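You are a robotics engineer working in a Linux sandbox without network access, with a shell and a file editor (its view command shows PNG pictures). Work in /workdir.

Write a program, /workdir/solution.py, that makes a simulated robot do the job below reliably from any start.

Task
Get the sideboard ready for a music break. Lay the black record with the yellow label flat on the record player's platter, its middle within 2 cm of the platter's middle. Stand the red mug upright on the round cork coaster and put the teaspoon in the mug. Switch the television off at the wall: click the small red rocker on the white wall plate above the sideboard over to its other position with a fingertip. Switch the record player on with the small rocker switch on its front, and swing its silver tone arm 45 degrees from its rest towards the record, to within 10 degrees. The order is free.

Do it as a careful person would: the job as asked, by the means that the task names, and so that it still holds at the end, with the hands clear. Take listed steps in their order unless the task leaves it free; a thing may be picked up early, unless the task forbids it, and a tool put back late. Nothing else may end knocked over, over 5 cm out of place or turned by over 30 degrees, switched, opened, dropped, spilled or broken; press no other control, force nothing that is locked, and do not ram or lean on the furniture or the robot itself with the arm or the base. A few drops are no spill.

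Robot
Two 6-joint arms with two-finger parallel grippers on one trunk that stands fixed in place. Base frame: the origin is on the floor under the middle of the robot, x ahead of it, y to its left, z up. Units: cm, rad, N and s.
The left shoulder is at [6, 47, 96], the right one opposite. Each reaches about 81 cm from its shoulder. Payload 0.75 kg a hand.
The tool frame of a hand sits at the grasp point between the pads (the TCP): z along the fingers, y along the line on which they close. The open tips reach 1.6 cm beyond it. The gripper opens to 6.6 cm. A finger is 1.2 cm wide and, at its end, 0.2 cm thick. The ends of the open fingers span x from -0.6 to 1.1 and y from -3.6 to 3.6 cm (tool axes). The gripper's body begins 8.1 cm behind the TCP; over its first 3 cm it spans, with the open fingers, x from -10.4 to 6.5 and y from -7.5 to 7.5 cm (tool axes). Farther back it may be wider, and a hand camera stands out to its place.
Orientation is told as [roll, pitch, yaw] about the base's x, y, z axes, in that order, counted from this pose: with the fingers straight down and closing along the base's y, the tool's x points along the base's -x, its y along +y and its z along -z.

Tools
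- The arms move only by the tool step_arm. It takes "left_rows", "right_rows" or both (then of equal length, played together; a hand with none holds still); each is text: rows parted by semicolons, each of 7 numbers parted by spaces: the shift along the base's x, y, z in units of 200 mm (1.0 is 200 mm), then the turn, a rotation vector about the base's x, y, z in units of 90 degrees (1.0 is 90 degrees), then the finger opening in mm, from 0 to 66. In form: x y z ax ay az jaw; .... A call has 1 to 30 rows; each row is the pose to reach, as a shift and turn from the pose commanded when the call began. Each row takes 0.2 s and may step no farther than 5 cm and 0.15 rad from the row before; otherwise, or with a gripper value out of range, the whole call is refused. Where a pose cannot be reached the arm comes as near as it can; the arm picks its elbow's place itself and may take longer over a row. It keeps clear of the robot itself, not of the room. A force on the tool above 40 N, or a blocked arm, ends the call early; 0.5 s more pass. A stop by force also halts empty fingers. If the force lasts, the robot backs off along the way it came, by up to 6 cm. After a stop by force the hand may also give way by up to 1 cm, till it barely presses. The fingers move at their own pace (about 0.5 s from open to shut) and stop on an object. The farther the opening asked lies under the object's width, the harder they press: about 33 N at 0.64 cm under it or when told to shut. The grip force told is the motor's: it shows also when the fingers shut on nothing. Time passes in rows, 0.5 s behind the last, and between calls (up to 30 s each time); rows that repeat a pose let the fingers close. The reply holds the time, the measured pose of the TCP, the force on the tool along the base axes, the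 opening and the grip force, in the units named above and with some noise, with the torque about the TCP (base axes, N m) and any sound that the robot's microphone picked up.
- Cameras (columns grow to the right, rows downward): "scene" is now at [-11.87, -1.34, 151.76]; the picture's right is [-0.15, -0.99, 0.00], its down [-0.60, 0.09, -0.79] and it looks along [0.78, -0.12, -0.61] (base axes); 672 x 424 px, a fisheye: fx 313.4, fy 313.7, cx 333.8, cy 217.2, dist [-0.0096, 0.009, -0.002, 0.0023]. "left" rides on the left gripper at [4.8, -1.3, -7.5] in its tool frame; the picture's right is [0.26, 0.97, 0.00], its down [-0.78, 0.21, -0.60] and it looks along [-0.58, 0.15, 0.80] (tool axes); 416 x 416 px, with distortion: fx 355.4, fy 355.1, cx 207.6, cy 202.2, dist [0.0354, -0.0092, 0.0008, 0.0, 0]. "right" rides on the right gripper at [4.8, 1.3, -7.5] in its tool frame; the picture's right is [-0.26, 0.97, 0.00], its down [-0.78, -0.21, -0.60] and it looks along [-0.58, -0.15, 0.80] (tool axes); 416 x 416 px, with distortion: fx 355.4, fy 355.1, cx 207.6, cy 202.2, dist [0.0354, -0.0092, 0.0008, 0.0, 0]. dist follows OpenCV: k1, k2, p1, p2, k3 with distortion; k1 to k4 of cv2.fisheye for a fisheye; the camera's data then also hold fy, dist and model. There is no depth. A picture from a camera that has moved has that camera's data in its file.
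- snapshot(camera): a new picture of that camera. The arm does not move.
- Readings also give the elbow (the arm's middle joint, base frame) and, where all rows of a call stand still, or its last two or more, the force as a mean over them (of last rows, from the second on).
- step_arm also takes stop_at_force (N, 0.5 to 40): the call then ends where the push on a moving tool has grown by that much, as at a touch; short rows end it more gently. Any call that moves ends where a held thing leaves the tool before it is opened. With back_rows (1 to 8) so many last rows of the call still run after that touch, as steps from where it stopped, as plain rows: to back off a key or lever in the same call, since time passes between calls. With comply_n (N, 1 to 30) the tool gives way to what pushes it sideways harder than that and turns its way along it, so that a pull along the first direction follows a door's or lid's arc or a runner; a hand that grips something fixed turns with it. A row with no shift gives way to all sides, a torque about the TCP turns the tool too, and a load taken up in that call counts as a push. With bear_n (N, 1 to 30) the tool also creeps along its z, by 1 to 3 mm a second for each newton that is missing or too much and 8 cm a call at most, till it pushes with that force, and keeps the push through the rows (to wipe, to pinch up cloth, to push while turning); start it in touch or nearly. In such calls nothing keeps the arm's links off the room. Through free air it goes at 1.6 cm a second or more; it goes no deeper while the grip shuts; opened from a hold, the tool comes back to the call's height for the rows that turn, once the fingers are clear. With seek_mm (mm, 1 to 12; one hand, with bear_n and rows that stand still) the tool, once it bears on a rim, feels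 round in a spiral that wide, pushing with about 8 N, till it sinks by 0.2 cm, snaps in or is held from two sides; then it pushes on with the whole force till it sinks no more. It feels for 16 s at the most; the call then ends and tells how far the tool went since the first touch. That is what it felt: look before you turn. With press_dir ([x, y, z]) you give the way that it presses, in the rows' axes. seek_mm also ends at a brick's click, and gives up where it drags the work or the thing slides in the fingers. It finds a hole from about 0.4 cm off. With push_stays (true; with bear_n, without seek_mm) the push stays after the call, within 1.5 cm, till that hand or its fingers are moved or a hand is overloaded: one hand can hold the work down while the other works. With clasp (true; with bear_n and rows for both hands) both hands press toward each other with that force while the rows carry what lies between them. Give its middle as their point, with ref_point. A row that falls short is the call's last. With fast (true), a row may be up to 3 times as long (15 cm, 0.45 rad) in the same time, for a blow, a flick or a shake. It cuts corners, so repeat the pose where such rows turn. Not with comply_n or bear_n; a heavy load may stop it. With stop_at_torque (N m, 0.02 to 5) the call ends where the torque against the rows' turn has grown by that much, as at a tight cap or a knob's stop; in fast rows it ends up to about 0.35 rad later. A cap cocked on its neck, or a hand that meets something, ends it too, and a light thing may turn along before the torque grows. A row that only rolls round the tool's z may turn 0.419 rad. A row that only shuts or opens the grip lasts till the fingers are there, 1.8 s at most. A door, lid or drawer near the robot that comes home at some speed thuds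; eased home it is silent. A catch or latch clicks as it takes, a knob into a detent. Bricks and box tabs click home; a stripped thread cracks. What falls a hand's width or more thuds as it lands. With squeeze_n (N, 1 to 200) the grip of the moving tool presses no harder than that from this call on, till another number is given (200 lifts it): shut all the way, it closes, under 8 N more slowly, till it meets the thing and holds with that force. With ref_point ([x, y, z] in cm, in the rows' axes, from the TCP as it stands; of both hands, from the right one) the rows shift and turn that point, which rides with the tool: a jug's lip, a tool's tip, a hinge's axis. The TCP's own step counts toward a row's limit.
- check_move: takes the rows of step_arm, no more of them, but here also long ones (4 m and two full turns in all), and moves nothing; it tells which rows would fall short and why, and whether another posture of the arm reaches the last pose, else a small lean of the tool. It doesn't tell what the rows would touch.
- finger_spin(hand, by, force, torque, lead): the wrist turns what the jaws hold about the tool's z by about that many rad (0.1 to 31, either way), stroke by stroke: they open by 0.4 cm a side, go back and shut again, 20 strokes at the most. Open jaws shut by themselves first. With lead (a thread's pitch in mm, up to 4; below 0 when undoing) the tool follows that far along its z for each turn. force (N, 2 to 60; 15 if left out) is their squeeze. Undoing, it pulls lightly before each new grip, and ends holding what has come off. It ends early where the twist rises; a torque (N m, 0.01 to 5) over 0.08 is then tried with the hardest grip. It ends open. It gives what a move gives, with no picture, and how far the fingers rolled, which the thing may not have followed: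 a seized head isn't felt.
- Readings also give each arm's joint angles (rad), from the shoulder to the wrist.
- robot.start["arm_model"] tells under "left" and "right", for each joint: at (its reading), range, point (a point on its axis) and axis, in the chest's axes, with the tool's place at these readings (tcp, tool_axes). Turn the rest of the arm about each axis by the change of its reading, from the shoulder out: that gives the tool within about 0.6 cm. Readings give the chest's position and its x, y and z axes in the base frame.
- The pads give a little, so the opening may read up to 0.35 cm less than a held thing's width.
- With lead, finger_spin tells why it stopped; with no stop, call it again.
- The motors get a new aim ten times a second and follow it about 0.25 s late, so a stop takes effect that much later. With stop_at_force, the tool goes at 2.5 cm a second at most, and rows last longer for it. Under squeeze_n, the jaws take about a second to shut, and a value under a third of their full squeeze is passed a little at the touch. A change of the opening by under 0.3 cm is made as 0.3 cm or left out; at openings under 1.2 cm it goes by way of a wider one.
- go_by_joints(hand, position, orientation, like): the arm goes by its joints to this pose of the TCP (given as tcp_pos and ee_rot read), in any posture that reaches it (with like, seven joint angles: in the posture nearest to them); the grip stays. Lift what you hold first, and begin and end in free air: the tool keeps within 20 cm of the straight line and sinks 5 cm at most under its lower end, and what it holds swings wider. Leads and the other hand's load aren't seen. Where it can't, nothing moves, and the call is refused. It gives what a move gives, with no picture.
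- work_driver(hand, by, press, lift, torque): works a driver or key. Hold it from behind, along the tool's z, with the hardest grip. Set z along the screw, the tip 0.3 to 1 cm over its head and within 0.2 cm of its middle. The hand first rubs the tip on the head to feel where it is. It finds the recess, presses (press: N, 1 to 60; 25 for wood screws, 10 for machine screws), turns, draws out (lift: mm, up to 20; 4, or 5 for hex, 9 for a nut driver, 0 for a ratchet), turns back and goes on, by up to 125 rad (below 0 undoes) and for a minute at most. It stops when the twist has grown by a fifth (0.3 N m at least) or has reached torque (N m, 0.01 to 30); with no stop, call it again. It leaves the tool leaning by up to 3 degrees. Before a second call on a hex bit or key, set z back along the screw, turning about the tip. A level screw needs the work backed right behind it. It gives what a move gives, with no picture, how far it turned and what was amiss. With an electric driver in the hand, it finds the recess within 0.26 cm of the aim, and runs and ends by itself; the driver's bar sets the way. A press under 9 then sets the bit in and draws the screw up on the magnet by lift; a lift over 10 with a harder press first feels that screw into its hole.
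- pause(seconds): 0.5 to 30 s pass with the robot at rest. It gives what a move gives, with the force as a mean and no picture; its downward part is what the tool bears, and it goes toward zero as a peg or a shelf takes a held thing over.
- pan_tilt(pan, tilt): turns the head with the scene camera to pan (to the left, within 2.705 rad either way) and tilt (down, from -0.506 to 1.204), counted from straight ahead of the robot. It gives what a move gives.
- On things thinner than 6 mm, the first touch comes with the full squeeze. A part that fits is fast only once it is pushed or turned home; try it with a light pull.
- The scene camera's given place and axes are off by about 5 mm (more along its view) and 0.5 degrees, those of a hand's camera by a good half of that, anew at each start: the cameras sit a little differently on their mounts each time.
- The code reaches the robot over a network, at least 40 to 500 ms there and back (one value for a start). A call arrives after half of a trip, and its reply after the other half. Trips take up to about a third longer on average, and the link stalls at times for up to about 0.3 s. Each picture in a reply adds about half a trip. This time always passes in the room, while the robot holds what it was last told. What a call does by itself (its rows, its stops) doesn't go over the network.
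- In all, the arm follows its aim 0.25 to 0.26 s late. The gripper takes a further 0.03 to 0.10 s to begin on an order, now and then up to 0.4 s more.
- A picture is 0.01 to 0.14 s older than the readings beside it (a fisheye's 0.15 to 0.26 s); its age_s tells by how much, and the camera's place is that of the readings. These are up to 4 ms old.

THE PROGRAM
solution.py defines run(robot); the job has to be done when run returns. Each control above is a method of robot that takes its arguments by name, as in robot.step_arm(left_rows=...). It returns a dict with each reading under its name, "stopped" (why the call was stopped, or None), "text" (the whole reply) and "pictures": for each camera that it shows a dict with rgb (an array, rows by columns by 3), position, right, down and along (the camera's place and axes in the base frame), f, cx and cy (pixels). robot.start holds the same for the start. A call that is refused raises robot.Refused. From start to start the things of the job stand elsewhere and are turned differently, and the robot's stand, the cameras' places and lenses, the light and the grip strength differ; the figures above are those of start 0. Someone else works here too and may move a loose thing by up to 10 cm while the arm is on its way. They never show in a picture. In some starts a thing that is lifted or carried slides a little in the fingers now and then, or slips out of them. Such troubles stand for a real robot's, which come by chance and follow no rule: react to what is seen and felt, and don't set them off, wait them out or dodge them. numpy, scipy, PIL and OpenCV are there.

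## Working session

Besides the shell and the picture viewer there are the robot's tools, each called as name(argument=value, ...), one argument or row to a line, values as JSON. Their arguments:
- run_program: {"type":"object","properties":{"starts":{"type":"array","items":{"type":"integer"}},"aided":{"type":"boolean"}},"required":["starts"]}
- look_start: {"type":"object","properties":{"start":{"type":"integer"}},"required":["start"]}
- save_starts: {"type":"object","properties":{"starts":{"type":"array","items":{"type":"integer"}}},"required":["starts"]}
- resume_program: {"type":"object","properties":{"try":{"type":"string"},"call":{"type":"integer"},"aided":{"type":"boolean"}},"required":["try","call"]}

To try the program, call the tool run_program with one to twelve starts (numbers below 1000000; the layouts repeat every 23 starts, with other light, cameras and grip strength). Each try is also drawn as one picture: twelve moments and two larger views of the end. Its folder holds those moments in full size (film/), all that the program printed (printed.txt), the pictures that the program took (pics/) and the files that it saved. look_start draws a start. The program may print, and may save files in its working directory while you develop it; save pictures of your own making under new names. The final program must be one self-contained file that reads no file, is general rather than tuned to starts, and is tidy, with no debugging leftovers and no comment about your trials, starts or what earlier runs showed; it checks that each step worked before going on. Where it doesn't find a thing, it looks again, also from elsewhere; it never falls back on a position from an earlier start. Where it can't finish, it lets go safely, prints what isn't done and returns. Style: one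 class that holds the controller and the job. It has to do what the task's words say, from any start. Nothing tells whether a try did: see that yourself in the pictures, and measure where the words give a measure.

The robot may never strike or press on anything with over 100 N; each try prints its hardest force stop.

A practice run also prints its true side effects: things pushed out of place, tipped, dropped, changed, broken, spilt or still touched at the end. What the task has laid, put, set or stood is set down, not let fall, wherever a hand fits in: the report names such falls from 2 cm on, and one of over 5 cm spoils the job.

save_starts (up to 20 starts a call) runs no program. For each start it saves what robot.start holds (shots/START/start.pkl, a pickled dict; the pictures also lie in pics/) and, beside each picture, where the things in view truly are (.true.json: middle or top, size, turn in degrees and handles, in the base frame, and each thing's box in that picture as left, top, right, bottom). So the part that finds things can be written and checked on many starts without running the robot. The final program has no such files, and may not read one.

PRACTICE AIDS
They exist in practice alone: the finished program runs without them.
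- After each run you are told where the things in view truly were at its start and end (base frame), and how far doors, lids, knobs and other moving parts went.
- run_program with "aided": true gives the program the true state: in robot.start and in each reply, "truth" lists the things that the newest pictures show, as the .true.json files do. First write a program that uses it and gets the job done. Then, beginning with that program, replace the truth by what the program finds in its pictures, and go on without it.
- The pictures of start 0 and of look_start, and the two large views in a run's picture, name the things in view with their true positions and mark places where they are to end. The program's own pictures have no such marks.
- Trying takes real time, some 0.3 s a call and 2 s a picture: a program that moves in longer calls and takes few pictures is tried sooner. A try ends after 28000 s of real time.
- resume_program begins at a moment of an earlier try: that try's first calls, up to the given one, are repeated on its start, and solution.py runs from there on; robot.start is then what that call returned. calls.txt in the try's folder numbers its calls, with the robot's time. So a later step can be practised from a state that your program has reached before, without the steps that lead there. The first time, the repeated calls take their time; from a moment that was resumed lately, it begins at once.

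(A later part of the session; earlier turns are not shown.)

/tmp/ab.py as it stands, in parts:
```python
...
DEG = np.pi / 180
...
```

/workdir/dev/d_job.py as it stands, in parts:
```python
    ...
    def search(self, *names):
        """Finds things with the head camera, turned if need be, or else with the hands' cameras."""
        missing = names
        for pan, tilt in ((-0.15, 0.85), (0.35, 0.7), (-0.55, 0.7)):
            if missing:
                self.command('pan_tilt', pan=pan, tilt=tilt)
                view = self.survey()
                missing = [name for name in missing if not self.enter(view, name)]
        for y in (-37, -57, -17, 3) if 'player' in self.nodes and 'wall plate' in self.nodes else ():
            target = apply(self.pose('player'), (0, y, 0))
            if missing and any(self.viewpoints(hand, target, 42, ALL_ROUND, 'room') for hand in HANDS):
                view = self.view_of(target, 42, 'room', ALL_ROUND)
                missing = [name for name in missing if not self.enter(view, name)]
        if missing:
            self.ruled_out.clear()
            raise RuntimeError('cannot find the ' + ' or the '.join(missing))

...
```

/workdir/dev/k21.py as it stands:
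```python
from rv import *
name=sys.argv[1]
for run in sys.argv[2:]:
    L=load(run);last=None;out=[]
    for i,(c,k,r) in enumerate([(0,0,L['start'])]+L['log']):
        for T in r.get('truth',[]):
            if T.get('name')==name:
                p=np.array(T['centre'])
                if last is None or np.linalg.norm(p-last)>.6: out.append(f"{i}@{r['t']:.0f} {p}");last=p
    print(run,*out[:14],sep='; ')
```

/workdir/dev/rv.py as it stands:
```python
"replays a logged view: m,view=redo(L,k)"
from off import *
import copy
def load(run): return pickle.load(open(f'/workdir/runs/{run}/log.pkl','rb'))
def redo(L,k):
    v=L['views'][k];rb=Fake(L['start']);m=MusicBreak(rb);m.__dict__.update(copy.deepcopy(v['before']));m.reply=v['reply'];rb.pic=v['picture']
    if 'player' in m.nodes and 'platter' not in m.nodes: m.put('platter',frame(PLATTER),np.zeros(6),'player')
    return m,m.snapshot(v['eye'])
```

run_program(
  starts=[118,202,212,213,214,215,216,217,218,219,220,232],
  aided=true,
)

```text
start 118: the program ran to its end; ended at 299 s after 164 calls; force stops 0; side effects: none; picture: runs/017_start118/film.png
truly, at the start (base frame, cm): sea songs record middle [60.0, -31.0, 78.1], turned 90.0 degrees; record player platter top [52.4, 16.0, 76.4], turned 90.0 degrees; red mug middle [39.5, -50.4, 73.5], turned -7.0 degrees; cork coaster middle [51.9, -11.9, 69.3], turned 4.0 degrees; teaspoon middle [44.8, -25.1, 69.3], turned -52.0 degrees; television fused spur switch middle [75.4, -29.3, 96.8], turned to 12.0 degrees (shut -12.0, open 12.0); record player switch middle [38.9, 0.0, 72.4], turned to -12.0 degrees (shut -12.0, open 12.0); tone arm middle [50.9, 0.0, 77.7], turned to 0.0 degrees (shut 0.0, open 55.0); platter middle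 [52.4, 16.0, 75.8], turned to 0.0 degrees (shut 0.0, open 360.0); record player middle [52.4, 12.0, 72.9], turned -90.0 degrees; radio middle [54.4, -56.0, 85.5], turned -90.0 degrees; volume dial middle [47.4, -59.0, 73.5], turned to 0.0 degrees (shut 0.0, open 240.0); jar candle middle [60.0, -31.0, 73.5], turned 90.0 degrees
truly, at the end (base frame, cm): sea songs record middle [51.9, 16.0, 76.5], turned 144.0 degrees; record player platter top [52.4, 16.0, 76.4], turned 82.0 degrees; red mug middle [53.5, -11.8, 74.1], turned -4.0 degrees; cork coaster middle [51.9, -11.9, 69.3], turned 4.0 degrees; teaspoon middle [54.1, -12.0, 76.3], turned 83.0 degrees; record player switch middle [38.9, 0.0, 72.4], turned to 12.0 degrees (shut -12.0, open 12.0); tone arm middle [53.8, 7.0, 77.7], turned to 44.5 degrees (shut 0.0, open 55.0); television button middle [70.9, -64.0, 110.5], slid to -0.0 (shut 0.0, open 0.2); volume dial middle [47.4, -59.0, 73.5], turned to 0.0 degrees (shut 0.0, open 240.0); house blend capsule middle [40.0, -58.0, 70.3], turned 90.0 degrees; tuning dial middle [47.4, -65.0, 73.5], turned to 0.0 degrees (shut 0.0, open 270.0); radio middle [54.4, -56.0, 85.5], turned -90.0 degrees
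truly, parts that move: television fused spur switch turns from -12 (shut) to 12 (open) degrees: 12 at the start, -12 to 12 on the way, -12 at the end; record player switch turns from -12 (shut) to 12 (open) degrees: -12 at the start, -12 to 12 on the way, 12 at the end; tone arm turns from 0 (shut) to 55 (open) degrees: 0 at the start, 0 to 44.5 on the way, 44.5 at the end; platter turns from 0 (shut) to 360 (open) degrees: 0 at the start, -2154.2 to 3.8 on the way, -2154.2 at the end; volume dial turns from 0 (shut) to 240 (open) degrees: 0 at the start, 0 to 0 on the way, 0 at the end; tuning dial turns from 0 (shut) to 270 (open) degrees: 0 at the start, 0 to 0 on the way, 0 at the end; television button slides from 0 (shut) to 2 (open) mm: -0 at the start, -0 to -0 on the way, -0 at the end; left games cupboard door turns from 0 (shut) to 95 (open) degrees: 0 at the start, 0 to 0 on the way, 0 at the end

start 202: the program ran to its end; ended at 434 s after 209 calls; force stops 0; side effects: none; picture: runs/017_start202/film.png
truly, at the start (base frame, cm): sea songs record middle [60.0, -31.0, 78.1], turned 90.0 degrees; record player platter top [52.4, 16.0, 76.4], turned 90.0 degrees; red mug middle [40.8, -42.4, 73.5], turned -164.0 degrees; cork coaster middle [66.8, -19.6, 69.3], turned -73.0 degrees; teaspoon middle [40.2, -19.2, 69.3], turned -39.0 degrees; television fused spur switch middle [75.4, -29.3, 96.8], turned to 12.0 degrees (shut -12.0, open 12.0); record player switch middle [38.9, 0.0, 72.4], turned to -12.0 degrees (shut -12.0, open 12.0); tone arm middle [50.9, 0.0, 77.7], turned to 0.0 degrees (shut 0.0, open 55.0); platter middle [52.4, 16.0, 75.8], turned to 0.0 degrees (shut 0.0, open 360.0); radio middle [54.4, -56.0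, 85.5], turned -90.0 degrees; jar candle middle [60.0, -31.0, 73.5], turned 90.0 degrees; record player middle [52.4, 12.0, 72.9], turned -90.0 degrees; volume dial middle [47.4, -59.0, 73.5], turned to 0.0 degrees (shut 0.0, open 240.0); house blend capsule middle [40.0, -58.0, 70.3], turned 90.0 degrees
truly, at the end (base frame, cm): sea songs record middle [52.3, 16.4, 76.5], turned 124.0 degrees; record player platter top [52.4, 16.0, 76.4], turned 66.0 degrees; red mug middle [65.1, -20.7, 74.1], turned -149.0 degrees; cork coaster middle [66.8, -19.6, 69.3], turned -73.0 degrees; teaspoon middle [68.2, -20.8, 76.1], turned 70.0 degrees; record player switch middle [38.9, 0.0, 72.4], turned to 12.0 degrees (shut -12.0, open 12.0); tone arm middle [53.9, 7.1, 77.7], turned to 45.2 degrees (shut 0.0, open 55.0); television button middle [70.9, -64.0, 110.5], slid to -0.0 (shut 0.0, open 0.2); volume dial middle [47.4, -59.0, 73.5], turned to 0.0 degrees (shut 0.0, open 240.0); tuning dial middle [47.4, -65.0, 73.5], turned to 0.0 degrees (shut 0.0, open 270.0); house blend capsule middle [40.0, -58.0, 70.3], turned 90.0 degrees; radio middle [54.4, -56.0, 85.5], turned -90.0 degrees
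truly, parts that move: television fused spur switch turns from -12 (shut) to 12 (open) degrees: 12 at the start, -12 to 12 on the way, -12 at the end; record player switch turns from -12 (shut) to 12 (open) degrees: -12 at the start, -12 to 12 on the way, 12 at the end; tone arm turns from 0 (shut) to 55 (open) degrees: 0 at the start, 0 to 45.2 on the way, 45.2 at the end; platter turns from 0 (shut) to 360 (open) degrees: 0 at the start, -2409.2 to 4.5 on the way, -2409.2 at the end; volume dial turns from 0 (shut) to 240 (open) degrees: 0 at the start, 0 to 0 on the way, 0 at the end; tuning dial turns from 0 (shut) to 270 (open) degrees: 0 at the start, 0 to 0 on the way, 0 at the end; television button slides from 0 (shut) to 2 (open) mm: -0 at the start, -0 to -0 on the way, -0 at the end; right games cupboard door turns from 0 (shut) to 95 (open) degrees: 0 at the start, 0 to 0 on the way, 0 at the end
Trouble: the mug is no longer where it was
Trouble: the mug is no longer where it was
Trouble: the mug is no longer where it was
Trouble: the mug is no longer where it was

start 212: the program ran to its end; ended at 281 s after 166 calls; force stops 0; side effects: none; picture: runs/017_start212/film.png
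truly, at the start (base frame, cm): sea songs record middle [60.0, -31.0, 78.1], turned 90.0 degrees; record player platter top [52.4, 16.0, 76.4], turned 90.0 degrees; red mug middle [41.5, -46.3, 73.5], turned -91.0 degrees; cork coaster middle [52.3, -14.7, 69.3], turned 147.0 degrees; teaspoon middle [40.9, -35.1, 69.3], turned -98.0 degrees; television fused spur switch middle [75.4, -29.3, 96.8], turned to 12.0 degrees (shut -12.0, open 12.0); record player switch middle [38.9, 0.0, 72.4], turned to -12.0 degrees (shut -12.0, open 12.0); tone arm middle [50.9, 0.0, 77.7], turned to 0.0 degrees (shut 0.0, open 55.0); radio middle [54.4, -56.0, 85.5], turned -90.0 degrees; jar candle middle [60.0, -31.0, 73.5], turned 90.0 degrees; platter middle [52.4, 16.0, 75.8], turned to 0.0 degrees (shut 0.0, open 360.0); volume dial middle [47.4, -59.0, 73.5], turned to 0.0 degrees (shut 0.0, open 240.0); record player middle [52.4, 12.0, 72.9], turned -90.0 degrees; house blend capsule middle [40.0, -58.0, 70.3], turned 90.0 degrees
truly, at the end (base frame, cm): sea songs record middle [52.2, 15.8, 76.5], turned -141.0 degrees; record player platter top [52.4, 16.0, 76.4], turned 159.0 degrees; red mug middle [53.7, -15.7, 74.1], turned -53.0 degrees; cork coaster middle [52.3, -14.7, 69.3], turned 147.0 degrees; record player switch middle [38.9, 0.0, 72.4], turned to 12.0 degrees (shut -12.0, open 12.0); tone arm middle [54.3, 7.5, 77.7], turned to 48.9 degrees (shut 0.0, open 55.0); television button middle [70.9, -64.0, 110.5], slid to -0.0 (shut 0.0, open 0.2); volume dial middle [47.4, -59.0, 73.5], turned to 0.0 degrees (shut 0.0, open 240.0); tuning dial middle [47.4, -65.0, 73.5], turned to 0.0 degrees (shut 0.0, open 270.0); house blend capsule middle [40.0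, -58.0, 70.3], turned 90.0 degrees; radio middle [54.4, -56.0, 85.5], turned -90.0 degrees
truly, parts that move: television fused spur switch turns from -12 (shut) to 12 (open) degrees: 12 at the start, -12 to 12 on the way, -12 at the end; record player switch turns from -12 (shut) to 12 (open) degrees: -12 at the start, -12 to 12 on the way, 12 at the end; tone arm turns from 0 (shut) to 55 (open) degrees: 0 at the start, 0 to 48.9 on the way, 48.9 at the end; platter turns from 0 (shut) to 360 (open) degrees: 0 at the start, -2146.5 to 3.8 on the way, -2146.5 at the end; volume dial turns from 0 (shut) to 240 (open) degrees: 0 at the start, 0 to 0 on the way, 0 at the end; tuning dial turns from 0 (shut) to 270 (open) degrees: 0 at the start, 0 to 0 on the way, 0 at the end; television button slides from 0 (shut) to 2 (open) mm: -0 at the start, -0 to -0 on the way, -0 at the end; right games cupboard door turns from 0 (shut) to 95 (open) degrees: 0 at the start, 0 to 0 on the way, 0 at the end

start 213: the program ran to its end; ended at 305 s after 177 calls; force stops 0; side effects: none; picture: runs/017_start213/film.png
truly, at the start (base frame, cm): sea songs record middle [65.0, -31.0, 78.1], turned 90.0 degrees; record player platter top [57.4, 16.0, 76.4], turned 90.0 degrees; red mug middle [46.8, -41.7, 73.5], turned -88.0 degrees; cork coaster middle [58.3, -15.3, 69.3], turned 39.0 degrees; teaspoon middle [45.8, -26.6, 69.3], turned 3.0 degrees; record player switch middle [43.9, 0.0, 72.4], turned to -12.0 degrees (shut -12.0, open 12.0); tone arm middle [55.9, 0.0, 77.7], turned to 0.0 degrees (shut 0.0, open 55.0); lounge radiator bleed screw middle [26.5, -92.8, 71.0], turned to 0.0 degrees (shut 0.0, open 120.0); platter middle [57.4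, 16.0, 75.8], turned to 0.0 degrees (shut 0.0, open 360.0)
truly, at the end (base frame, cm): sea songs record middle [56.9, 15.5, 76.5], turned 132.0 degrees; record player platter top [57.4, 16.0, 76.4], turned 78.0 degrees; red mug middle [59.6, -16.3, 74.1], turned -32.0 degrees; cork coaster middle [58.3, -15.3, 69.3], turned 39.0 degrees; teaspoon middle [59.8, -16.0, 76.0], turned 70.0 degrees; record player switch middle [43.9, 0.0, 72.4], turned to 12.0 degrees (shut -12.0, open 12.0); tone arm middle [58.8, 7.0, 77.7], turned to 44.5 degrees (shut 0.0, open 55.0); house blend capsule middle [45.0, -58.0, 70.3], turned 90.0 degrees; volume dial middle [52.4, -59.0, 73.5], turned to 0.0 degrees (shut 0.0, open 240.0); tuning dial middle [52.4, -65.0, 73.5], turned to 0.0 degrees (shut 0.0, open 270.0)
truly, parts that move: record player switch turns from -12 (shut) to 12 (open) degrees: -12 at the start, -12 to 12 on the way, 12 at the end; tone arm turns from 0 (shut) to 55 (open) degrees: 0 at the start, 0 to 44.5 on the way, 44.5 at the end; lounge radiator bleed screw turns from 0 (shut) to 120 (open) degrees: 0 at the start, 0 to 0 on the way, 0 at the end; platter turns from 0 (shut) to 360 (open) degrees: 0 at the start, -3844 to 0.5 on the way, -3844 at the end; tuning dial turns from 0 (shut) to 270 (open) degrees: 0 at the start, 0 to 0 on the way, 0 at the end; volume dial turns from 0 (shut) to 240 (open) degrees: 0 at the start, 0 to 0 on the way, 0 at the end; record drawer slides from 0 (shut) to 300 (open) mm: 0 at the start, 0 to 0 on the way, 0 at the end; left games cupboard door turns from 0 (shut) to 95 (open) degrees: 0 at the start, 0 to 0 on the way, 0 at the end

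start 214: the program ran to its end; ended at 307 s after 163 calls; force stops 0; side effects: none; picture: runs/017_start214/film.png
truly, at the start (base frame, cm): sea songs record middle [65.0, -31.0, 78.1], turned 90.0 degrees; record player platter top [57.4, 16.0, 76.4], turned 90.0 degrees; red mug middle [45.0, -46.4, 73.5], turned -134.0 degrees; cork coaster middle [63.4, -13.6, 69.3], turned -66.0 degrees; teaspoon middle [45.8, -29.2, 69.3], turned 39.0 degrees; record player switch middle [43.9, 0.0, 72.4], turned to -12.0 degrees (shut -12.0, open 12.0); tone arm middle [55.9, 0.0, 77.7], turned to 0.0 degrees (shut 0.0, open 55.0); platter middle [57.4, 16.0, 75.8], turned to 0.0 degrees (shut 0.0, open 360.0)
truly, at the end (base frame, cm): sea songs record middle [58.2, 16.5, 76.5], turned -23.0 degrees; record player platter top [57.4, 16.0, 76.4], turned -94.0 degrees; red mug middle [64.6, -14.5, 74.1], turned -37.0 degrees; cork coaster middle [63.4, -13.6, 69.3], turned -66.0 degrees; teaspoon middle [65.3, -13.6, 76.2], turned 84.0 degrees; record player switch middle [43.9, 0.0, 72.4], turned to 12.0 degrees (shut -12.0, open 12.0); tone arm middle [58.9, 7.1, 77.7], turned to 45.1 degrees (shut 0.0, open 55.0); house blend capsule middle [45.0, -58.0, 70.3], turned 90.0 degrees; volume dial middle [52.4, -59.0, 73.5], turned to 0.0 degrees (shut 0.0, open 240.0); tuning dial middle [52.4, -65.0, 73.5], turned to 0.0 degrees (shut 0.0, open 270.0)
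truly, parts that move: record player switch turns from -12 (shut) to 12 (open) degrees: -12 at the start, -12 to 12 on the way, 12 at the end; tone arm turns from 0 (shut) to 55 (open) degrees: 0 at the start, 0 to 45.1 on the way, 45.1 at the end; platter turns from 0 (shut) to 360 (open) degrees: 0 at the start, -3625.1 to 0.1 on the way, -3625.1 at the end; volume dial turns from 0 (shut) to 240 (open) degrees: 0 at the start, 0 to 0 on the way, 0 at the end; tuning dial turns from 0 (shut) to 270 (open) degrees: 0 at the start, 0 to 0 on the way, 0 at the end; left games cupboard door turns from 0 (shut) to 95 (open) degrees: 0 at the start, 0 to 0 on the way, 0 at the end; record drawer slides from 0 (shut) to 300 (open) mm: 0 at the start, 0 to 0 on the way, 0 at the end; right games cupboard door turns from 0 (shut) to 95 (open) degrees: 0 at the start, 0 to 0 on the way, 0 at the end

start 215: the program ran to its end; ended at 317 s after 178 calls; force stops 0; side effects: none; picture: runs/017_start215/film.png
truly, at the start (base frame, cm): sea songs record middle [60.0, -31.0, 78.1], turned 90.0 degrees; record player platter top [52.4, 16.0, 76.4], turned 90.0 degrees; red mug middle [41.3, -42.5, 73.5], turned 1.0 degrees; cork coaster middle [52.4, -15.5, 69.3], turned 5.0 degrees; teaspoon middle [40.5, -30.7, 69.3], turned -91.0 degrees; television fused spur switch middle [75.4, -29.3, 96.8], turned to 12.0 degrees (shut -12.0, open 12.0); record player switch middle [38.9, 0.0, 72.4], turned to -12.0 degrees (shut -12.0, open 12.0); tone arm middle [50.9, 0.0, 77.7], turned to 0.0 degrees (shut 0.0, open 55.0); platter middle [52.4, 16.0, 75.8], turned to 0.0 degrees (shut 0.0, open 360.0); record player middle [52.4, 12.0, 72.9], turned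 -90.0 degrees
truly, at the end (base frame, cm): sea songs record middle [52.5, 15.9, 76.5], turned -30.0 degrees; record player platter top [52.4, 16.0, 76.4], turned -93.0 degrees; red mug middle [54.2, -15.3, 74.1], turned 12.0 degrees; cork coaster middle [52.4, -15.5, 69.3], turned 5.0 degrees; record player switch middle [38.9, 0.0, 72.4], turned to 12.0 degrees (shut -12.0, open 12.0); tone arm middle [53.9, 7.1, 77.7], turned to 45.4 degrees (shut 0.0, open 55.0); television button middle [70.9, -64.0, 110.5], slid to -0.0 (shut 0.0, open 0.2); volume dial middle [47.4, -59.0, 73.5], turned to 0.0 degrees (shut 0.0, open 240.0); tuning dial middle [47.4, -65.0, 73.5], turned to 0.0 degrees (shut 0.0, open 270.0); house blend capsule middle [40.0, -58.0, 70.3], turned 90.0 degrees; radio middle [54.4, -56.0, 85.5], turned -90.0 degrees
truly, parts that move: television fused spur switch turns from -12 (shut) to 12 (open) degrees: 12 at the start, -12 to 12 on the way, -12 at the end; record player switch turns from -12 (shut) to 12 (open) degrees: -12 at the start, -12 to 12 on the way, 12 at the end; tone arm turns from 0 (shut) to 55 (open) degrees: 0 at the start, 0 to 45.4 on the way, 45.4 at the end; platter turns from 0 (shut) to 360 (open) degrees: 0 at the start, -2047.5 to 2.9 on the way, -2047.5 at the end; volume dial turns from 0 (shut) to 240 (open) degrees: 0 at the start, 0 to 0 on the way, 0 at the end; tuning dial turns from 0 (shut) to 270 (open) degrees: 0 at the start, 0 to 0 on the way, 0 at the end; television button slides from 0 (shut) to 2 (open) mm: -0 at the start, -0 to -0 on the way, -0 at the end; right games cupboard door turns from 0 (shut) to 95 (open) degrees: 0 at the start, 0 to 0 on the way, 0 at the end
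Trouble: the mug is not in the fingers

start 216: the program ran to its end; ended at 292 s after 164 calls; force stops 0; side effects: none; picture: runs/017_start216/film.png
truly, at the start (base frame, cm): sea songs record middle [60.0, -31.0, 78.1], turned 90.0 degrees; record player platter top [52.4, 16.0, 76.4], turned 90.0 degrees; red mug middle [39.6, -32.1, 73.5], turned 146.0 degrees; cork coaster middle [60.6, -19.1, 69.3], turned -73.0 degrees; teaspoon middle [45.3, -13.6, 69.3], turned 64.0 degrees; record player switch middle [38.9, 0.0, 72.4], turned to -12.0 degrees (shut -12.0, open 12.0); tone arm middle [50.9, 0.0, 77.7], turned to 0.0 degrees (shut 0.0, open 55.0); platter middle [52.4, 16.0, 75.8], turned to 0.0 degrees (shut 0.0, open 360.0); record player middle [52.4, 12.0, 72.9], turned -90.0 degrees; jar candle middle [60.0, -31.0, 73.5], turned 90.0 degrees
truly, at the end (base frame, cm): sea songs record middle [52.2, 16.4, 76.5], turned 148.0 degrees; record player platter top [52.4, 16.0, 76.4], turned 75.0 degrees; red mug middle [58.7, -19.6, 74.1], turned -156.0 degrees; cork coaster middle [60.6, -19.1, 69.3], turned -73.0 degrees; teaspoon middle [62.4, -19.6, 76.3], turned 68.0 degrees; television fused spur switch middle [75.4, -29.3, 96.8], turned to -12.0 degrees (shut -12.0, open 12.0); record player switch middle [38.9, 0.0, 72.4], turned to 12.0 degrees (shut -12.0, open 12.0); tone arm middle [53.8, 7.0, 77.7], turned to 44.7 degrees (shut 0.0, open 55.0); television button middle [70.9, -64.0, 110.5], slid to -0.0 (shut 0.0, open 0.2); volume dial middle [47.4, -59.0, 73.5], turned to 0.0 degrees (shut 0.0, open 240.0); tuning dial middle [47.4, -65.0, 73.5], turned to 0.0 degrees (shut 0.0, open 270.0); house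 blend capsule middle [40.0, -58.0, 70.3], turned 90.0 degrees; radio middle [54.4, -56.0, 85.5], turned -90.0 degrees
truly, parts that move: record player switch turns from -12 (shut) to 12 (open) degrees: -12 at the start, -12 to 12 on the way, 12 at the end; tone arm turns from 0 (shut) to 55 (open) degrees: 0 at the start, 0 to 44.7 on the way, 44.7 at the end; platter turns from 0 (shut) to 360 (open) degrees: 0 at the start, -3383.2 to 5.4 on the way, -3383.2 at the end; volume dial turns from 0 (shut) to 240 (open) degrees: 0 at the start, 0 to 0 on the way, 0 at the end; tuning dial turns from 0 (shut) to 270 (open) degrees: 0 at the start, 0 to 0 on the way, 0 at the end; television button slides from 0 (shut) to 2 (open) mm: -0 at the start, -0 to -0 on the way, -0 at the end; television fused spur switch turns from -12 (shut) to 12 (open) degrees: 12 at the start, -12 to 12 on the way, -12 at the end; left games cupboard door turns from 0 (shut) to 95 (open) degrees: 0 at the start, 0 to 0 on the way, 0 at the end
Trouble: cannot make out how the player rocker stands

start 217: the program ran to its end; ended at 417 s after 200 calls; force stops 2, the hardest at 44 N; side effects: jar candle was pushed out of place; picture: runs/017_start217/film.png
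truly, at the start (base frame, cm): sea songs record middle [60.0, -31.0, 78.1], turned 90.0 degrees; record player platter top [52.4, 16.0, 76.4], turned 90.0 degrees; red mug middle [38.3, -47.8, 73.5], turned -85.0 degrees; cork coaster middle [62.8, -12.9, 69.3], turned -135.0 degrees; teaspoon middle [47.6, -24.4, 69.3], turned 179.0 degrees; record player switch middle [38.9, 0.0, 72.4], turned to -12.0 degrees (shut -12.0, open 12.0); tone arm middle [50.9, 0.0, 77.7], turned to 0.0 degrees (shut 0.0, open 55.0); platter middle [52.4, 16.0, 75.8], turned to 0.0 degrees (shut 0.0, open 360.0); record player middle [52.4, 12.0, 72.9], turned -90.0 degrees; jar candle middle [60.0, -31.0, 73.5], turned 90.0 degrees
truly, at the end (base frame, cm): sea songs record middle [52.8, 16.5, 76.5], turned 3.0 degrees; record player platter top [52.4, 16.0, 76.4], turned -60.0 degrees; red mug middle [64.4, -13.6, 74.1], turned -15.0 degrees; cork coaster middle [62.8, -12.9, 69.3], turned -135.0 degrees; record player switch middle [38.9, 0.0, 72.4], turned to 12.0 degrees (shut -12.0, open 12.0); tone arm middle [53.8, 7.0, 77.7], turned to 44.8 degrees (shut 0.0, open 55.0); volume dial middle [47.4, -59.0, 73.5], turned to 0.0 degrees (shut 0.0, open 240.0); television button middle [70.9, -64.0, 110.5], slid to -0.0 (shut 0.0, open 0.2); house blend capsule middle [40.0, -58.0, 70.3], turned 90.0 degrees; tuning dial middle [47.4, -65.0, 73.5], turned to 0.0 degrees (shut 0.0, open 270.0); radio middle [54.4, -56.0, 85.5], turned -90.0 degrees
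truly, parts that move: record player switch turns from -12 (shut) to 12 (open) degrees: -12 at the start, -12 to 12 on the way, 12 at the end; tone arm turns from 0 (shut) to 55 (open) degrees: 0 at the start, 0 to 44.8 on the way, 44.8 at the end; platter turns from 0 (shut) to 360 (open) degrees: 0 at the start, -3539.4 to 5 on the way, -3539.4 at the end; volume dial turns from 0 (shut) to 240 (open) degrees: 0 at the start, 0 to 0 on the way, 0 at the end; tuning dial turns from 0 (shut) to 270 (open) degrees: 0 at the start, 0 to 0 on the way, 0 at the end; television button slides from 0 (shut) to 2 (open) mm: -0 at the start, -0 to -0 on the way, -0 at the end; left games cupboard door turns from 0 (shut) to 95 (open) degrees: 0 at the start, 0 to 0 on the way, 0 at the end; record drawer slides from 0 (shut) to 300 (open) mm: 0 at the start, 0 to 0 on the way, 0 at the end
Trouble: the right arm was stopped in row 2 (right hand): the force on the tool passed its limit at 40 N (the readings are from after the stop); the commanded pose is now the measured one
Trouble: the right arm was stopped in row 6 (right hand): the force on the tool passed its limit at 44 N (the readings are from after the stop); the commanded pose is now the measured one

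start 218: the program ran to its end; ended at 421 s after 209 calls; force stops 0; side effects: none; picture: runs/017_start218/film.png
truly, at the start (base frame, cm): sea songs record middle [60.0, -31.0, 78.1], turned 90.0 degrees; record player platter top [52.4, 16.0, 76.4], turned 90.0 degrees; red mug middle [37.5, -47.3, 73.5], turned -94.0 degrees; cork coaster middle [65.6, -13.1, 69.3], turned 48.0 degrees; teaspoon middle [38.3, -26.5, 69.3], turned -146.0 degrees; television fused spur switch middle [75.4, -29.3, 96.8], turned to 12.0 degrees (shut -12.0, open 12.0); record player switch middle [38.9, 0.0, 72.4], turned to -12.0 degrees (shut -12.0, open 12.0); tone arm middle [50.9, 0.0, 77.7], turned to 0.0 degrees (shut 0.0, open 55.0); platter middle [52.4, 16.0, 75.8], turned to 0.0 degrees (shut 0.0, open 360.0); record player middle [52.4, 12.0, 72.9], turned -90.0 degrees
truly, at the end (base frame, cm): sea songs record middle [52.4, 15.4, 76.5], turned -123.0 degrees; record player platter top [52.4, 16.0, 76.4], turned 170.0 degrees; red mug middle [65.3, -12.2, 74.1], turned 32.0 degrees; cork coaster middle [65.7, -13.1, 69.3], turned 48.0 degrees; television fused spur switch middle [75.4, -29.3, 96.8], turned to -12.0 degrees (shut -12.0, open 12.0); record player switch middle [38.9, 0.0, 72.4], turned to 12.0 degrees (shut -12.0, open 12.0); tone arm middle [53.8, 7.0, 77.7], turned to 44.7 degrees (shut 0.0, open 55.0); volume dial middle [47.4, -59.0, 73.5], turned to 0.0 degrees (shut 0.0, open 240.0); television button middle [70.9, -64.0, 110.5], slid to -0.0 (shut 0.0, open 0.2); house blend capsule middle [40.0, -58.0, 70.3], turned 90.0 degrees; tuning dial middle [47.4, -65.0, 73.5], turned to 0.0 degrees (shut 0.0, open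 270.0); radio middle [54.4, -56.0, 85.5], turned -90.0 degrees
truly, parts that move: television fused spur switch turns from -12 (shut) to 12 (open) degrees: 12 at the start, -12 to 12 on the way, -12 at the end; record player switch turns from -12 (shut) to 12 (open) degrees: -12 at the start, -12 to 12 on the way, 12 at the end; tone arm turns from 0 (shut) to 55 (open) degrees: 0 at the start, 0 to 44.7 on the way, 44.7 at the end; platter turns from 0 (shut) to 360 (open) degrees: 0 at the start, -3376.9 to 2.3 on the way, -3376.9 at the end; volume dial turns from 0 (shut) to 240 (open) degrees: 0 at the start, 0 to 0 on the way, 0 at the end; tuning dial turns from 0 (shut) to 270 (open) degrees: 0 at the start, 0 to 0 on the way, 0 at the end; television button slides from 0 (shut) to 2 (open) mm: -0 at the start, -0 to -0 on the way, -0 at the end; left games cupboard door turns from 0 (shut) to 95 (open) degrees: 0 at the start, 0 to 0 on the way, 0 at the end

start 219: the program ran to its end; ended at 307 s after 184 calls; force stops 0; side effects: none; picture: runs/017_start219/film.png
truly, at the start (base frame, cm): sea songs record middle [60.0, -31.0, 78.1], turned 90.0 degrees; record player platter top [52.4, 16.0, 76.4], turned 90.0 degrees; red mug middle [39.3, -45.4, 73.5], turned -165.0 degrees; cork coaster middle [57.6, -20.3, 69.3], turned 99.0 degrees; teaspoon middle [44.3, -21.1, 69.3], turned 82.0 degrees; television fused spur switch middle [75.4, -29.3, 96.8], turned to 12.0 degrees (shut -12.0, open 12.0); record player switch middle [38.9, 0.0, 72.4], turned to -12.0 degrees (shut -12.0, open 12.0); tone arm middle [50.9, 0.0, 77.7], turned to 0.0 degrees (shut 0.0, open 55.0); platter middle [52.4, 16.0, 75.8], turned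 to 0.0 degrees (shut 0.0, open 360.0); record player middle [52.4, 12.0, 72.9], turned -90.0 degrees
truly, at the end (base frame, cm): sea songs record middle [52.6, 16.1, 76.5], turned 0.0 degrees; record player platter top [52.4, 16.0, 76.4], turned -61.0 degrees; red mug middle [56.6, -21.0, 74.1], turned -130.0 degrees; cork coaster middle [57.6, -20.3, 69.3], turned 99.0 degrees; teaspoon middle [59.2, -19.0, 76.0], turned 109.0 degrees; record player switch middle [38.9, 0.0, 72.4], turned to 12.0 degrees (shut -12.0, open 12.0); tone arm middle [53.9, 7.1, 77.7], turned to 45.6 degrees (shut 0.0, open 55.0); television button middle [70.9, -64.0, 110.5], slid to -0.0 (shut 0.0, open 0.2); volume dial middle [47.4, -59.0, 73.5], turned to 0.0 degrees (shut 0.0, open 240.0); tuning dial middle [47.4, -65.0, 73.5], turned to 0.0 degrees (shut 0.0, open 270.0); house blend capsule middle [40.0, -58.0, 70.3], turned 90.0 degrees; radio middle [54.4, -56.0, 85.5], turned -90.0 degrees
truly, parts that move: television fused spur switch turns from -12 (shut) to 12 (open) degrees: 12 at the start, -12 to 12 on the way, -12 at the end; record player switch turns from -12 (shut) to 12 (open) degrees: -12 at the start, -12 to 12 on the way, 12 at the end; tone arm turns from 0 (shut) to 55 (open) degrees: 0 at the start, 0 to 45.6 on the way, 45.6 at the end; platter turns from 0 (shut) to 360 (open) degrees: 0 at the start, -2909.1 to 2.7 on the way, -2909.1 at the end; volume dial turns from 0 (shut) to 240 (open) degrees: 0 at the start, 0 to 0 on the way, 0 at the end; tuning dial turns from 0 (shut) to 270 (open) degrees: 0 at the start, 0 to 0 on the way, 0 at the end; television button slides from 0 (shut) to 2 (open) mm: -0 at the start, -0 to -0 on the way, -0 at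 the end; right games cupboard door turns from 0 (shut) to 95 (open) degrees: 0 at the start, 0 to 0 on the way, 0 at the end

start 220: the program ran to its end; ended at 316 s after 190 calls; force stops 0; side effects: none; picture: runs/017_start220/film.png
truly, at the start (base frame, cm): sea songs record middle [60.0, -31.0, 78.1], turned 90.0 degrees; record player platter top [52.4, 16.0, 76.4], turned 90.0 degrees; red mug middle [43.5, -35.1, 73.5], turned -172.0 degrees; cork coaster middle [63.3, -13.8, 69.3], turned 9.0 degrees; teaspoon middle [45.4, -24.9, 69.3], turned 118.0 degrees; television fused spur switch middle [75.4, -29.3, 96.8], turned to 12.0 degrees (shut -12.0, open 12.0); record player switch middle [38.9, 0.0, 72.4], turned to -12.0 degrees (shut -12.0, open 12.0); tone arm middle [50.9, 0.0, 77.7], turned to 0.0 degrees (shut 0.0, open 55.0); platter middle [52.4, 16.0, 75.8], turned to 0.0 degrees (shut 0.0, open 360.0); record player middle [52.4, 12.0, 72.9], turned -90.0 degrees
truly, at the end (base frame, cm): sea songs record middle [52.0, 15.4, 76.5], turned -136.0 degrees; record player platter top [52.4, 16.0, 76.4], turned 167.0 degrees; red mug middle [63.4, -15.2, 74.1], turned -83.0 degrees; cork coaster middle [63.3, -13.8, 69.3], turned 9.0 degrees; teaspoon middle [64.1, -11.6, 76.2], turned 159.0 degrees; television fused spur switch middle [75.4, -29.3, 96.8], turned to -12.0 degrees (shut -12.0, open 12.0); record player switch middle [38.9, 0.0, 72.4], turned to 12.0 degrees (shut -12.0, open 12.0); tone arm middle [53.9, 7.1, 77.7], turned to 45.4 degrees (shut 0.0, open 55.0); television button middle [70.9, -64.0, 110.5], slid to -0.0 (shut 0.0, open 0.2); volume dial middle [47.4, -59.0, 73.5], turned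 to 0.0 degrees (shut 0.0, open 240.0); house blend capsule middle [40.0, -58.0, 70.3], turned 90.0 degrees; tuning dial middle [47.4, -65.0, 73.5], turned to 0.0 degrees (shut 0.0, open 270.0); radio middle [54.4, -56.0, 85.5], turned -90.0 degrees
truly, parts that move: television fused spur switch turns from -12 (shut) to 12 (open) degrees: 12 at the start, -12 to 12 on the way, -12 at the end; record player switch turns from -12 (shut) to 12 (open) degrees: -12 at the start, -12 to 12 on the way, 12 at the end; tone arm turns from 0 (shut) to 55 (open) degrees: 0 at the start, 0 to 45.4 on the way, 45.4 at the end; platter turns from 0 (shut) to 360 (open) degrees: 0 at the start, -2116.4 to 5.1 on the way, -2116.4 at the end; volume dial turns from 0 (shut) to 240 (open) degrees: 0 at the start, 0 to 0 on the way, 0 at the end; tuning dial turns from 0 (shut) to 270 (open) degrees: 0 at the start, 0 to 0 on the way, 0 at the end; television button slides from 0 (shut) to 2 (open) mm: -0 at the start, -0 to -0 on the way, -0 at the end; left games cupboard door turns from 0 (shut) to 95 (open) degrees: 0 at the start, 0 to 0 on the way, 0 at the end
Trouble: the spoon is not in the fingers

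start 232: the program ran to its end; ended at 382 s after 223 calls; force stops 0; side effects: none; picture: runs/017_start232/film.png
truly, at the start (base frame, cm): sea songs record middle [60.0, -11.0, 78.1], turned 90.0 degrees; record player platter top [52.4, 36.0, 76.4], turned 90.0 degrees; red mug middle [38.6, -29.3, 73.5], turned -176.0 degrees; cork coaster middle [62.3, 8.1, 69.3], turned 82.0 degrees; teaspoon middle [44.4, -7.4, 69.3], turned 23.0 degrees; television fused spur switch middle [75.4, -9.3, 96.8], turned to 12.0 degrees (shut -12.0, open 12.0); record player switch middle [38.9, 20.0, 72.4], turned to -12.0 degrees (shut -12.0, open 12.0); tone arm middle [50.9, 20.0, 77.7], turned to 0.0 degrees (shut 0.0, open 55.0); platter middle [52.4, 36.0, 75.8], turned to 0.0 degrees (shut 0.0, open 360.0); record player middle [52.4, 32.0, 72.9], turned -90.0 degrees
truly, at the end (base frame, cm): sea songs record middle [52.6, 36.1, 76.5], turned 68.0 degrees; record player platter top [52.4, 36.0, 76.4], turned 36.0 degrees; red mug middle [64.1, 8.6, 74.1], turned 31.0 degrees; cork coaster middle [62.3, 8.1, 69.3], turned 82.0 degrees; record player switch middle [38.9, 20.0, 72.4], turned to 11.9 degrees (shut -12.0, open 12.0); tone arm middle [53.9, 27.1, 77.7], turned to 45.6 degrees (shut 0.0, open 55.0); tuning dial middle [47.4, -45.0, 73.5], turned to 0.0 degrees (shut 0.0, open 270.0)
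truly, parts that move: television fused spur switch turns from -12 (shut) to 12 (open) degrees: 12 at the start, -12 to 12 on the way, -12 at the end; record player switch turns from -12 (shut) to 12 (open) degrees: -12 at the start, -12 to 12 on the way, 11.9 at the end; tone arm turns from 0 (shut) to 55 (open) degrees: 0 at the start, 0 to 45.6 on the way, 45.6 at the end; platter turns from 0 (shut) to 360 (open) degrees: 0 at the start, -2489.9 to 0 on the way, -2489.9 at the end; television button slides from 0 (shut) to 2 (open) mm: -0 at the start, -0 to -0 on the way, -0 at the end; tuning dial turns from 0 (shut) to 270 (open) degrees: 0 at the start, 0 to 0 on the way, 0 at the end; volume dial turns from 0 (shut) to 240 (open) degrees: 0 at the start, 0 to 0 on the way, 0 at the end; lounge radiator bleed screw turns from 0 (shut) to 120 (open) degrees: 0 at the start, 0 to 0 on the way, 0 at the end
```

```bash
cd /workdir/dev && export OMP_NUM_THREADS=1 OPENBLAS_NUM_THREADS=1
cat > ck.py <<'E'
"ck.py prefix: last true state seen in aided runs"
from rv import *
for f in sorted(glob.glob(f'/workdir/runs/{sys.argv[1]}*')):
    L=load(f.split('/')[-1]);T={};T0={}
    for r in [L['start']]+[x[2] for x in L['log']]:
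        for t in r.get('truth',[]): T[t['name']]=t;T0.setdefault(t['name'],t)
    c=lambda n:np.array(T[n].get('centre') or T[n]['top']);mg=T['red mug'];body=c('red mug')[:2]-1.65*np.array([np.cos(mg['yaw']*DEG),np.sin(mg['yaw']*DEG)])
    ang=lambda n:[v for k,v in T[n].items() if 'now' in k or 'angle' in k or k=='at'] if n in T else None
    moved=[(n,np.linalg.norm(c(n)-T0[n]['centre']).round(1)) for n in T if n in('jar candle','radio','house blend capsule','record player','cork coaster') and np.linalg.norm(c(n)-T0[n]['centre'])>.3]
    print(f[-12:],'rec %.1f'%np.linalg.norm((c('sea songs record')-c('record player platter'))[:2]),'mug %.1f'%np.linalg.norm(body-c('cork coaster')[:2]),'spoon %.1f z%.1f'%(np.linalg.norm(c('teaspoon')[:2]-body),c('teaspoon')[2]),*[ang(n) for n in('television fused spur switch','record player switch','tone arm')],moved)
if sys.argv[2:]: print(T['tone arm'])
E
python ck.py 017 x; grep -n '>> \(pick\|set_\|press\|swing\|push\|search\)\|!!' ../runs/017_start217/trace.txt | cut -c1-100 | sed 's/RuntimeError//'; python k21.py 'jar candle' 017_start217; python k21.py teaspoon 017_start217;  python k21.py 'red mug' 017_start217
```

```text
017_start118 rec 0.5 mug 0.2 spoon 2.3 z76.3 [-12.0] [12.0] [44.5] []
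017_start202 rec 0.4 mug 0.4 spoon 1.9 z76.1 [-12.0] [12.0] [45.2] []
017_start212 rec 0.3 mug 0.5 spoon 1.7 z76.0 [-12.0] [12.0] [48.9] []
017_start213 rec 0.7 mug 0.2 spoon 1.7 z76.0 [-12.0] [12.0] [44.5] []
017_start214 rec 0.9 mug 0.2 spoon 2.0 z76.2 [-12.0] [12.0] [45.1] []
017_start215 rec 0.1 mug 0.2 spoon 2.0 z76.2 [-12.0] [12.0] [45.4] []
017_start216 rec 0.5 mug 0.4 spoon 2.3 z76.3 [-12.0] [12.0] [44.7] []
017_start217 rec 0.7 mug 0.3 spoon 1.6 z76.0 [-12.0] [12.0] [44.8] [('jar candle', np.float64(5.8))]
017_start218 rec 0.6 mug 1.8 spoon 0.9 z75.6 [-12.0] [12.0] [44.7] []
017_start219 rec 0.2 mug 0.6 spoon 1.7 z76.0 [-12.0] [12.0] [45.6] []
017_start220 rec 0.7 mug 0.3 spoon 2.2 z76.2 [-12.0] [12.0] [45.4] []
017_start232 rec 0.1 mug 0.5 spoon 2.2 z76.3 [-12.0] [11.9] [45.6] []
{'name': 'tone arm', 'centre': [53.9, 27.1, 77.7], 'handles': [[50.1, 31.1, 79.3]], 'moves': 'turns', 'axis': [0.0, 0.0, -1.0], 'pivot': [60.9, 20.0, 77.0], 'now': 45.6, 'shut_open': [0.0, 55.0]}
1:[0] >> search player wall plate record radio
36:[41] >> pick record right
53:[61] >> set_down record platter right
78:[87] >> push_record
108:[112] >> pick mug right
124:[128] >> set_down mug coaster right
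129:[145] !! ('the right arm was stopped in row 2 (right hand): the force on the tool pa
156:[175] >> pick mug right
172:[191] >> set_down mug coaster right
215:[228] >> pick spoon right
231:[248] >> set_down spoon mug right
268:[285] >> press_rocker wall rocker -1.0
332:[344] >> swing_tone_arm 0.008726646259971648
362:[370] >> press_rocker player rocker 1.0
017_start217; 0@0 [ 60.  -31.   73.5]; 49@138 [ 62.2 -29.2  73.5]; 50@143 [ 64.  -27.8  73.5]; 70@205 [ 64.5 -27.4  73.5]
017_start217; 0@0 [ 47.6 -24.4  69.3]; 72@210 [ 46.4 -25.   69.3]; 87@248 [ 46.7 -24.8  72. ]; 88@257 [ 55.3 -11.5  80.4]; 89@260 [ 56.2 -13.2  88.6]; 90@261 [ 56.  -13.2  87.9]; 91@268 [ 63.2 -12.8  81.7]; 92@271 [ 63.2 -12.7  76.4]; 93@272 [ 63.7 -11.8  76. ]
017_start217; 0@0 [ 38.3 -47.8  73.5]; 48@128 [ 38.3 -47.7  76.3]; 49@138 [ 53.9 -25.9  75.8]; 50@143 [ 63.8 -13.   75.4]; 52@154 [ 47.9 -34.5  74.2]; 53@158 [ 38.5 -47.2  74.9]; 56@163 [ 38.2 -47.4  73.5]; 68@191 [ 37.7 -47.9  76.4]; 69@200 [ 53.3 -27.   76. ]; 70@205 [ 64.1 -13.4  76.5]; 72@210 [ 63.9 -13.4  74.5]; 73@212 [ 64.3 -13.5  75.3]; 74@214 [ 64.3 -13.6  74.1]
```

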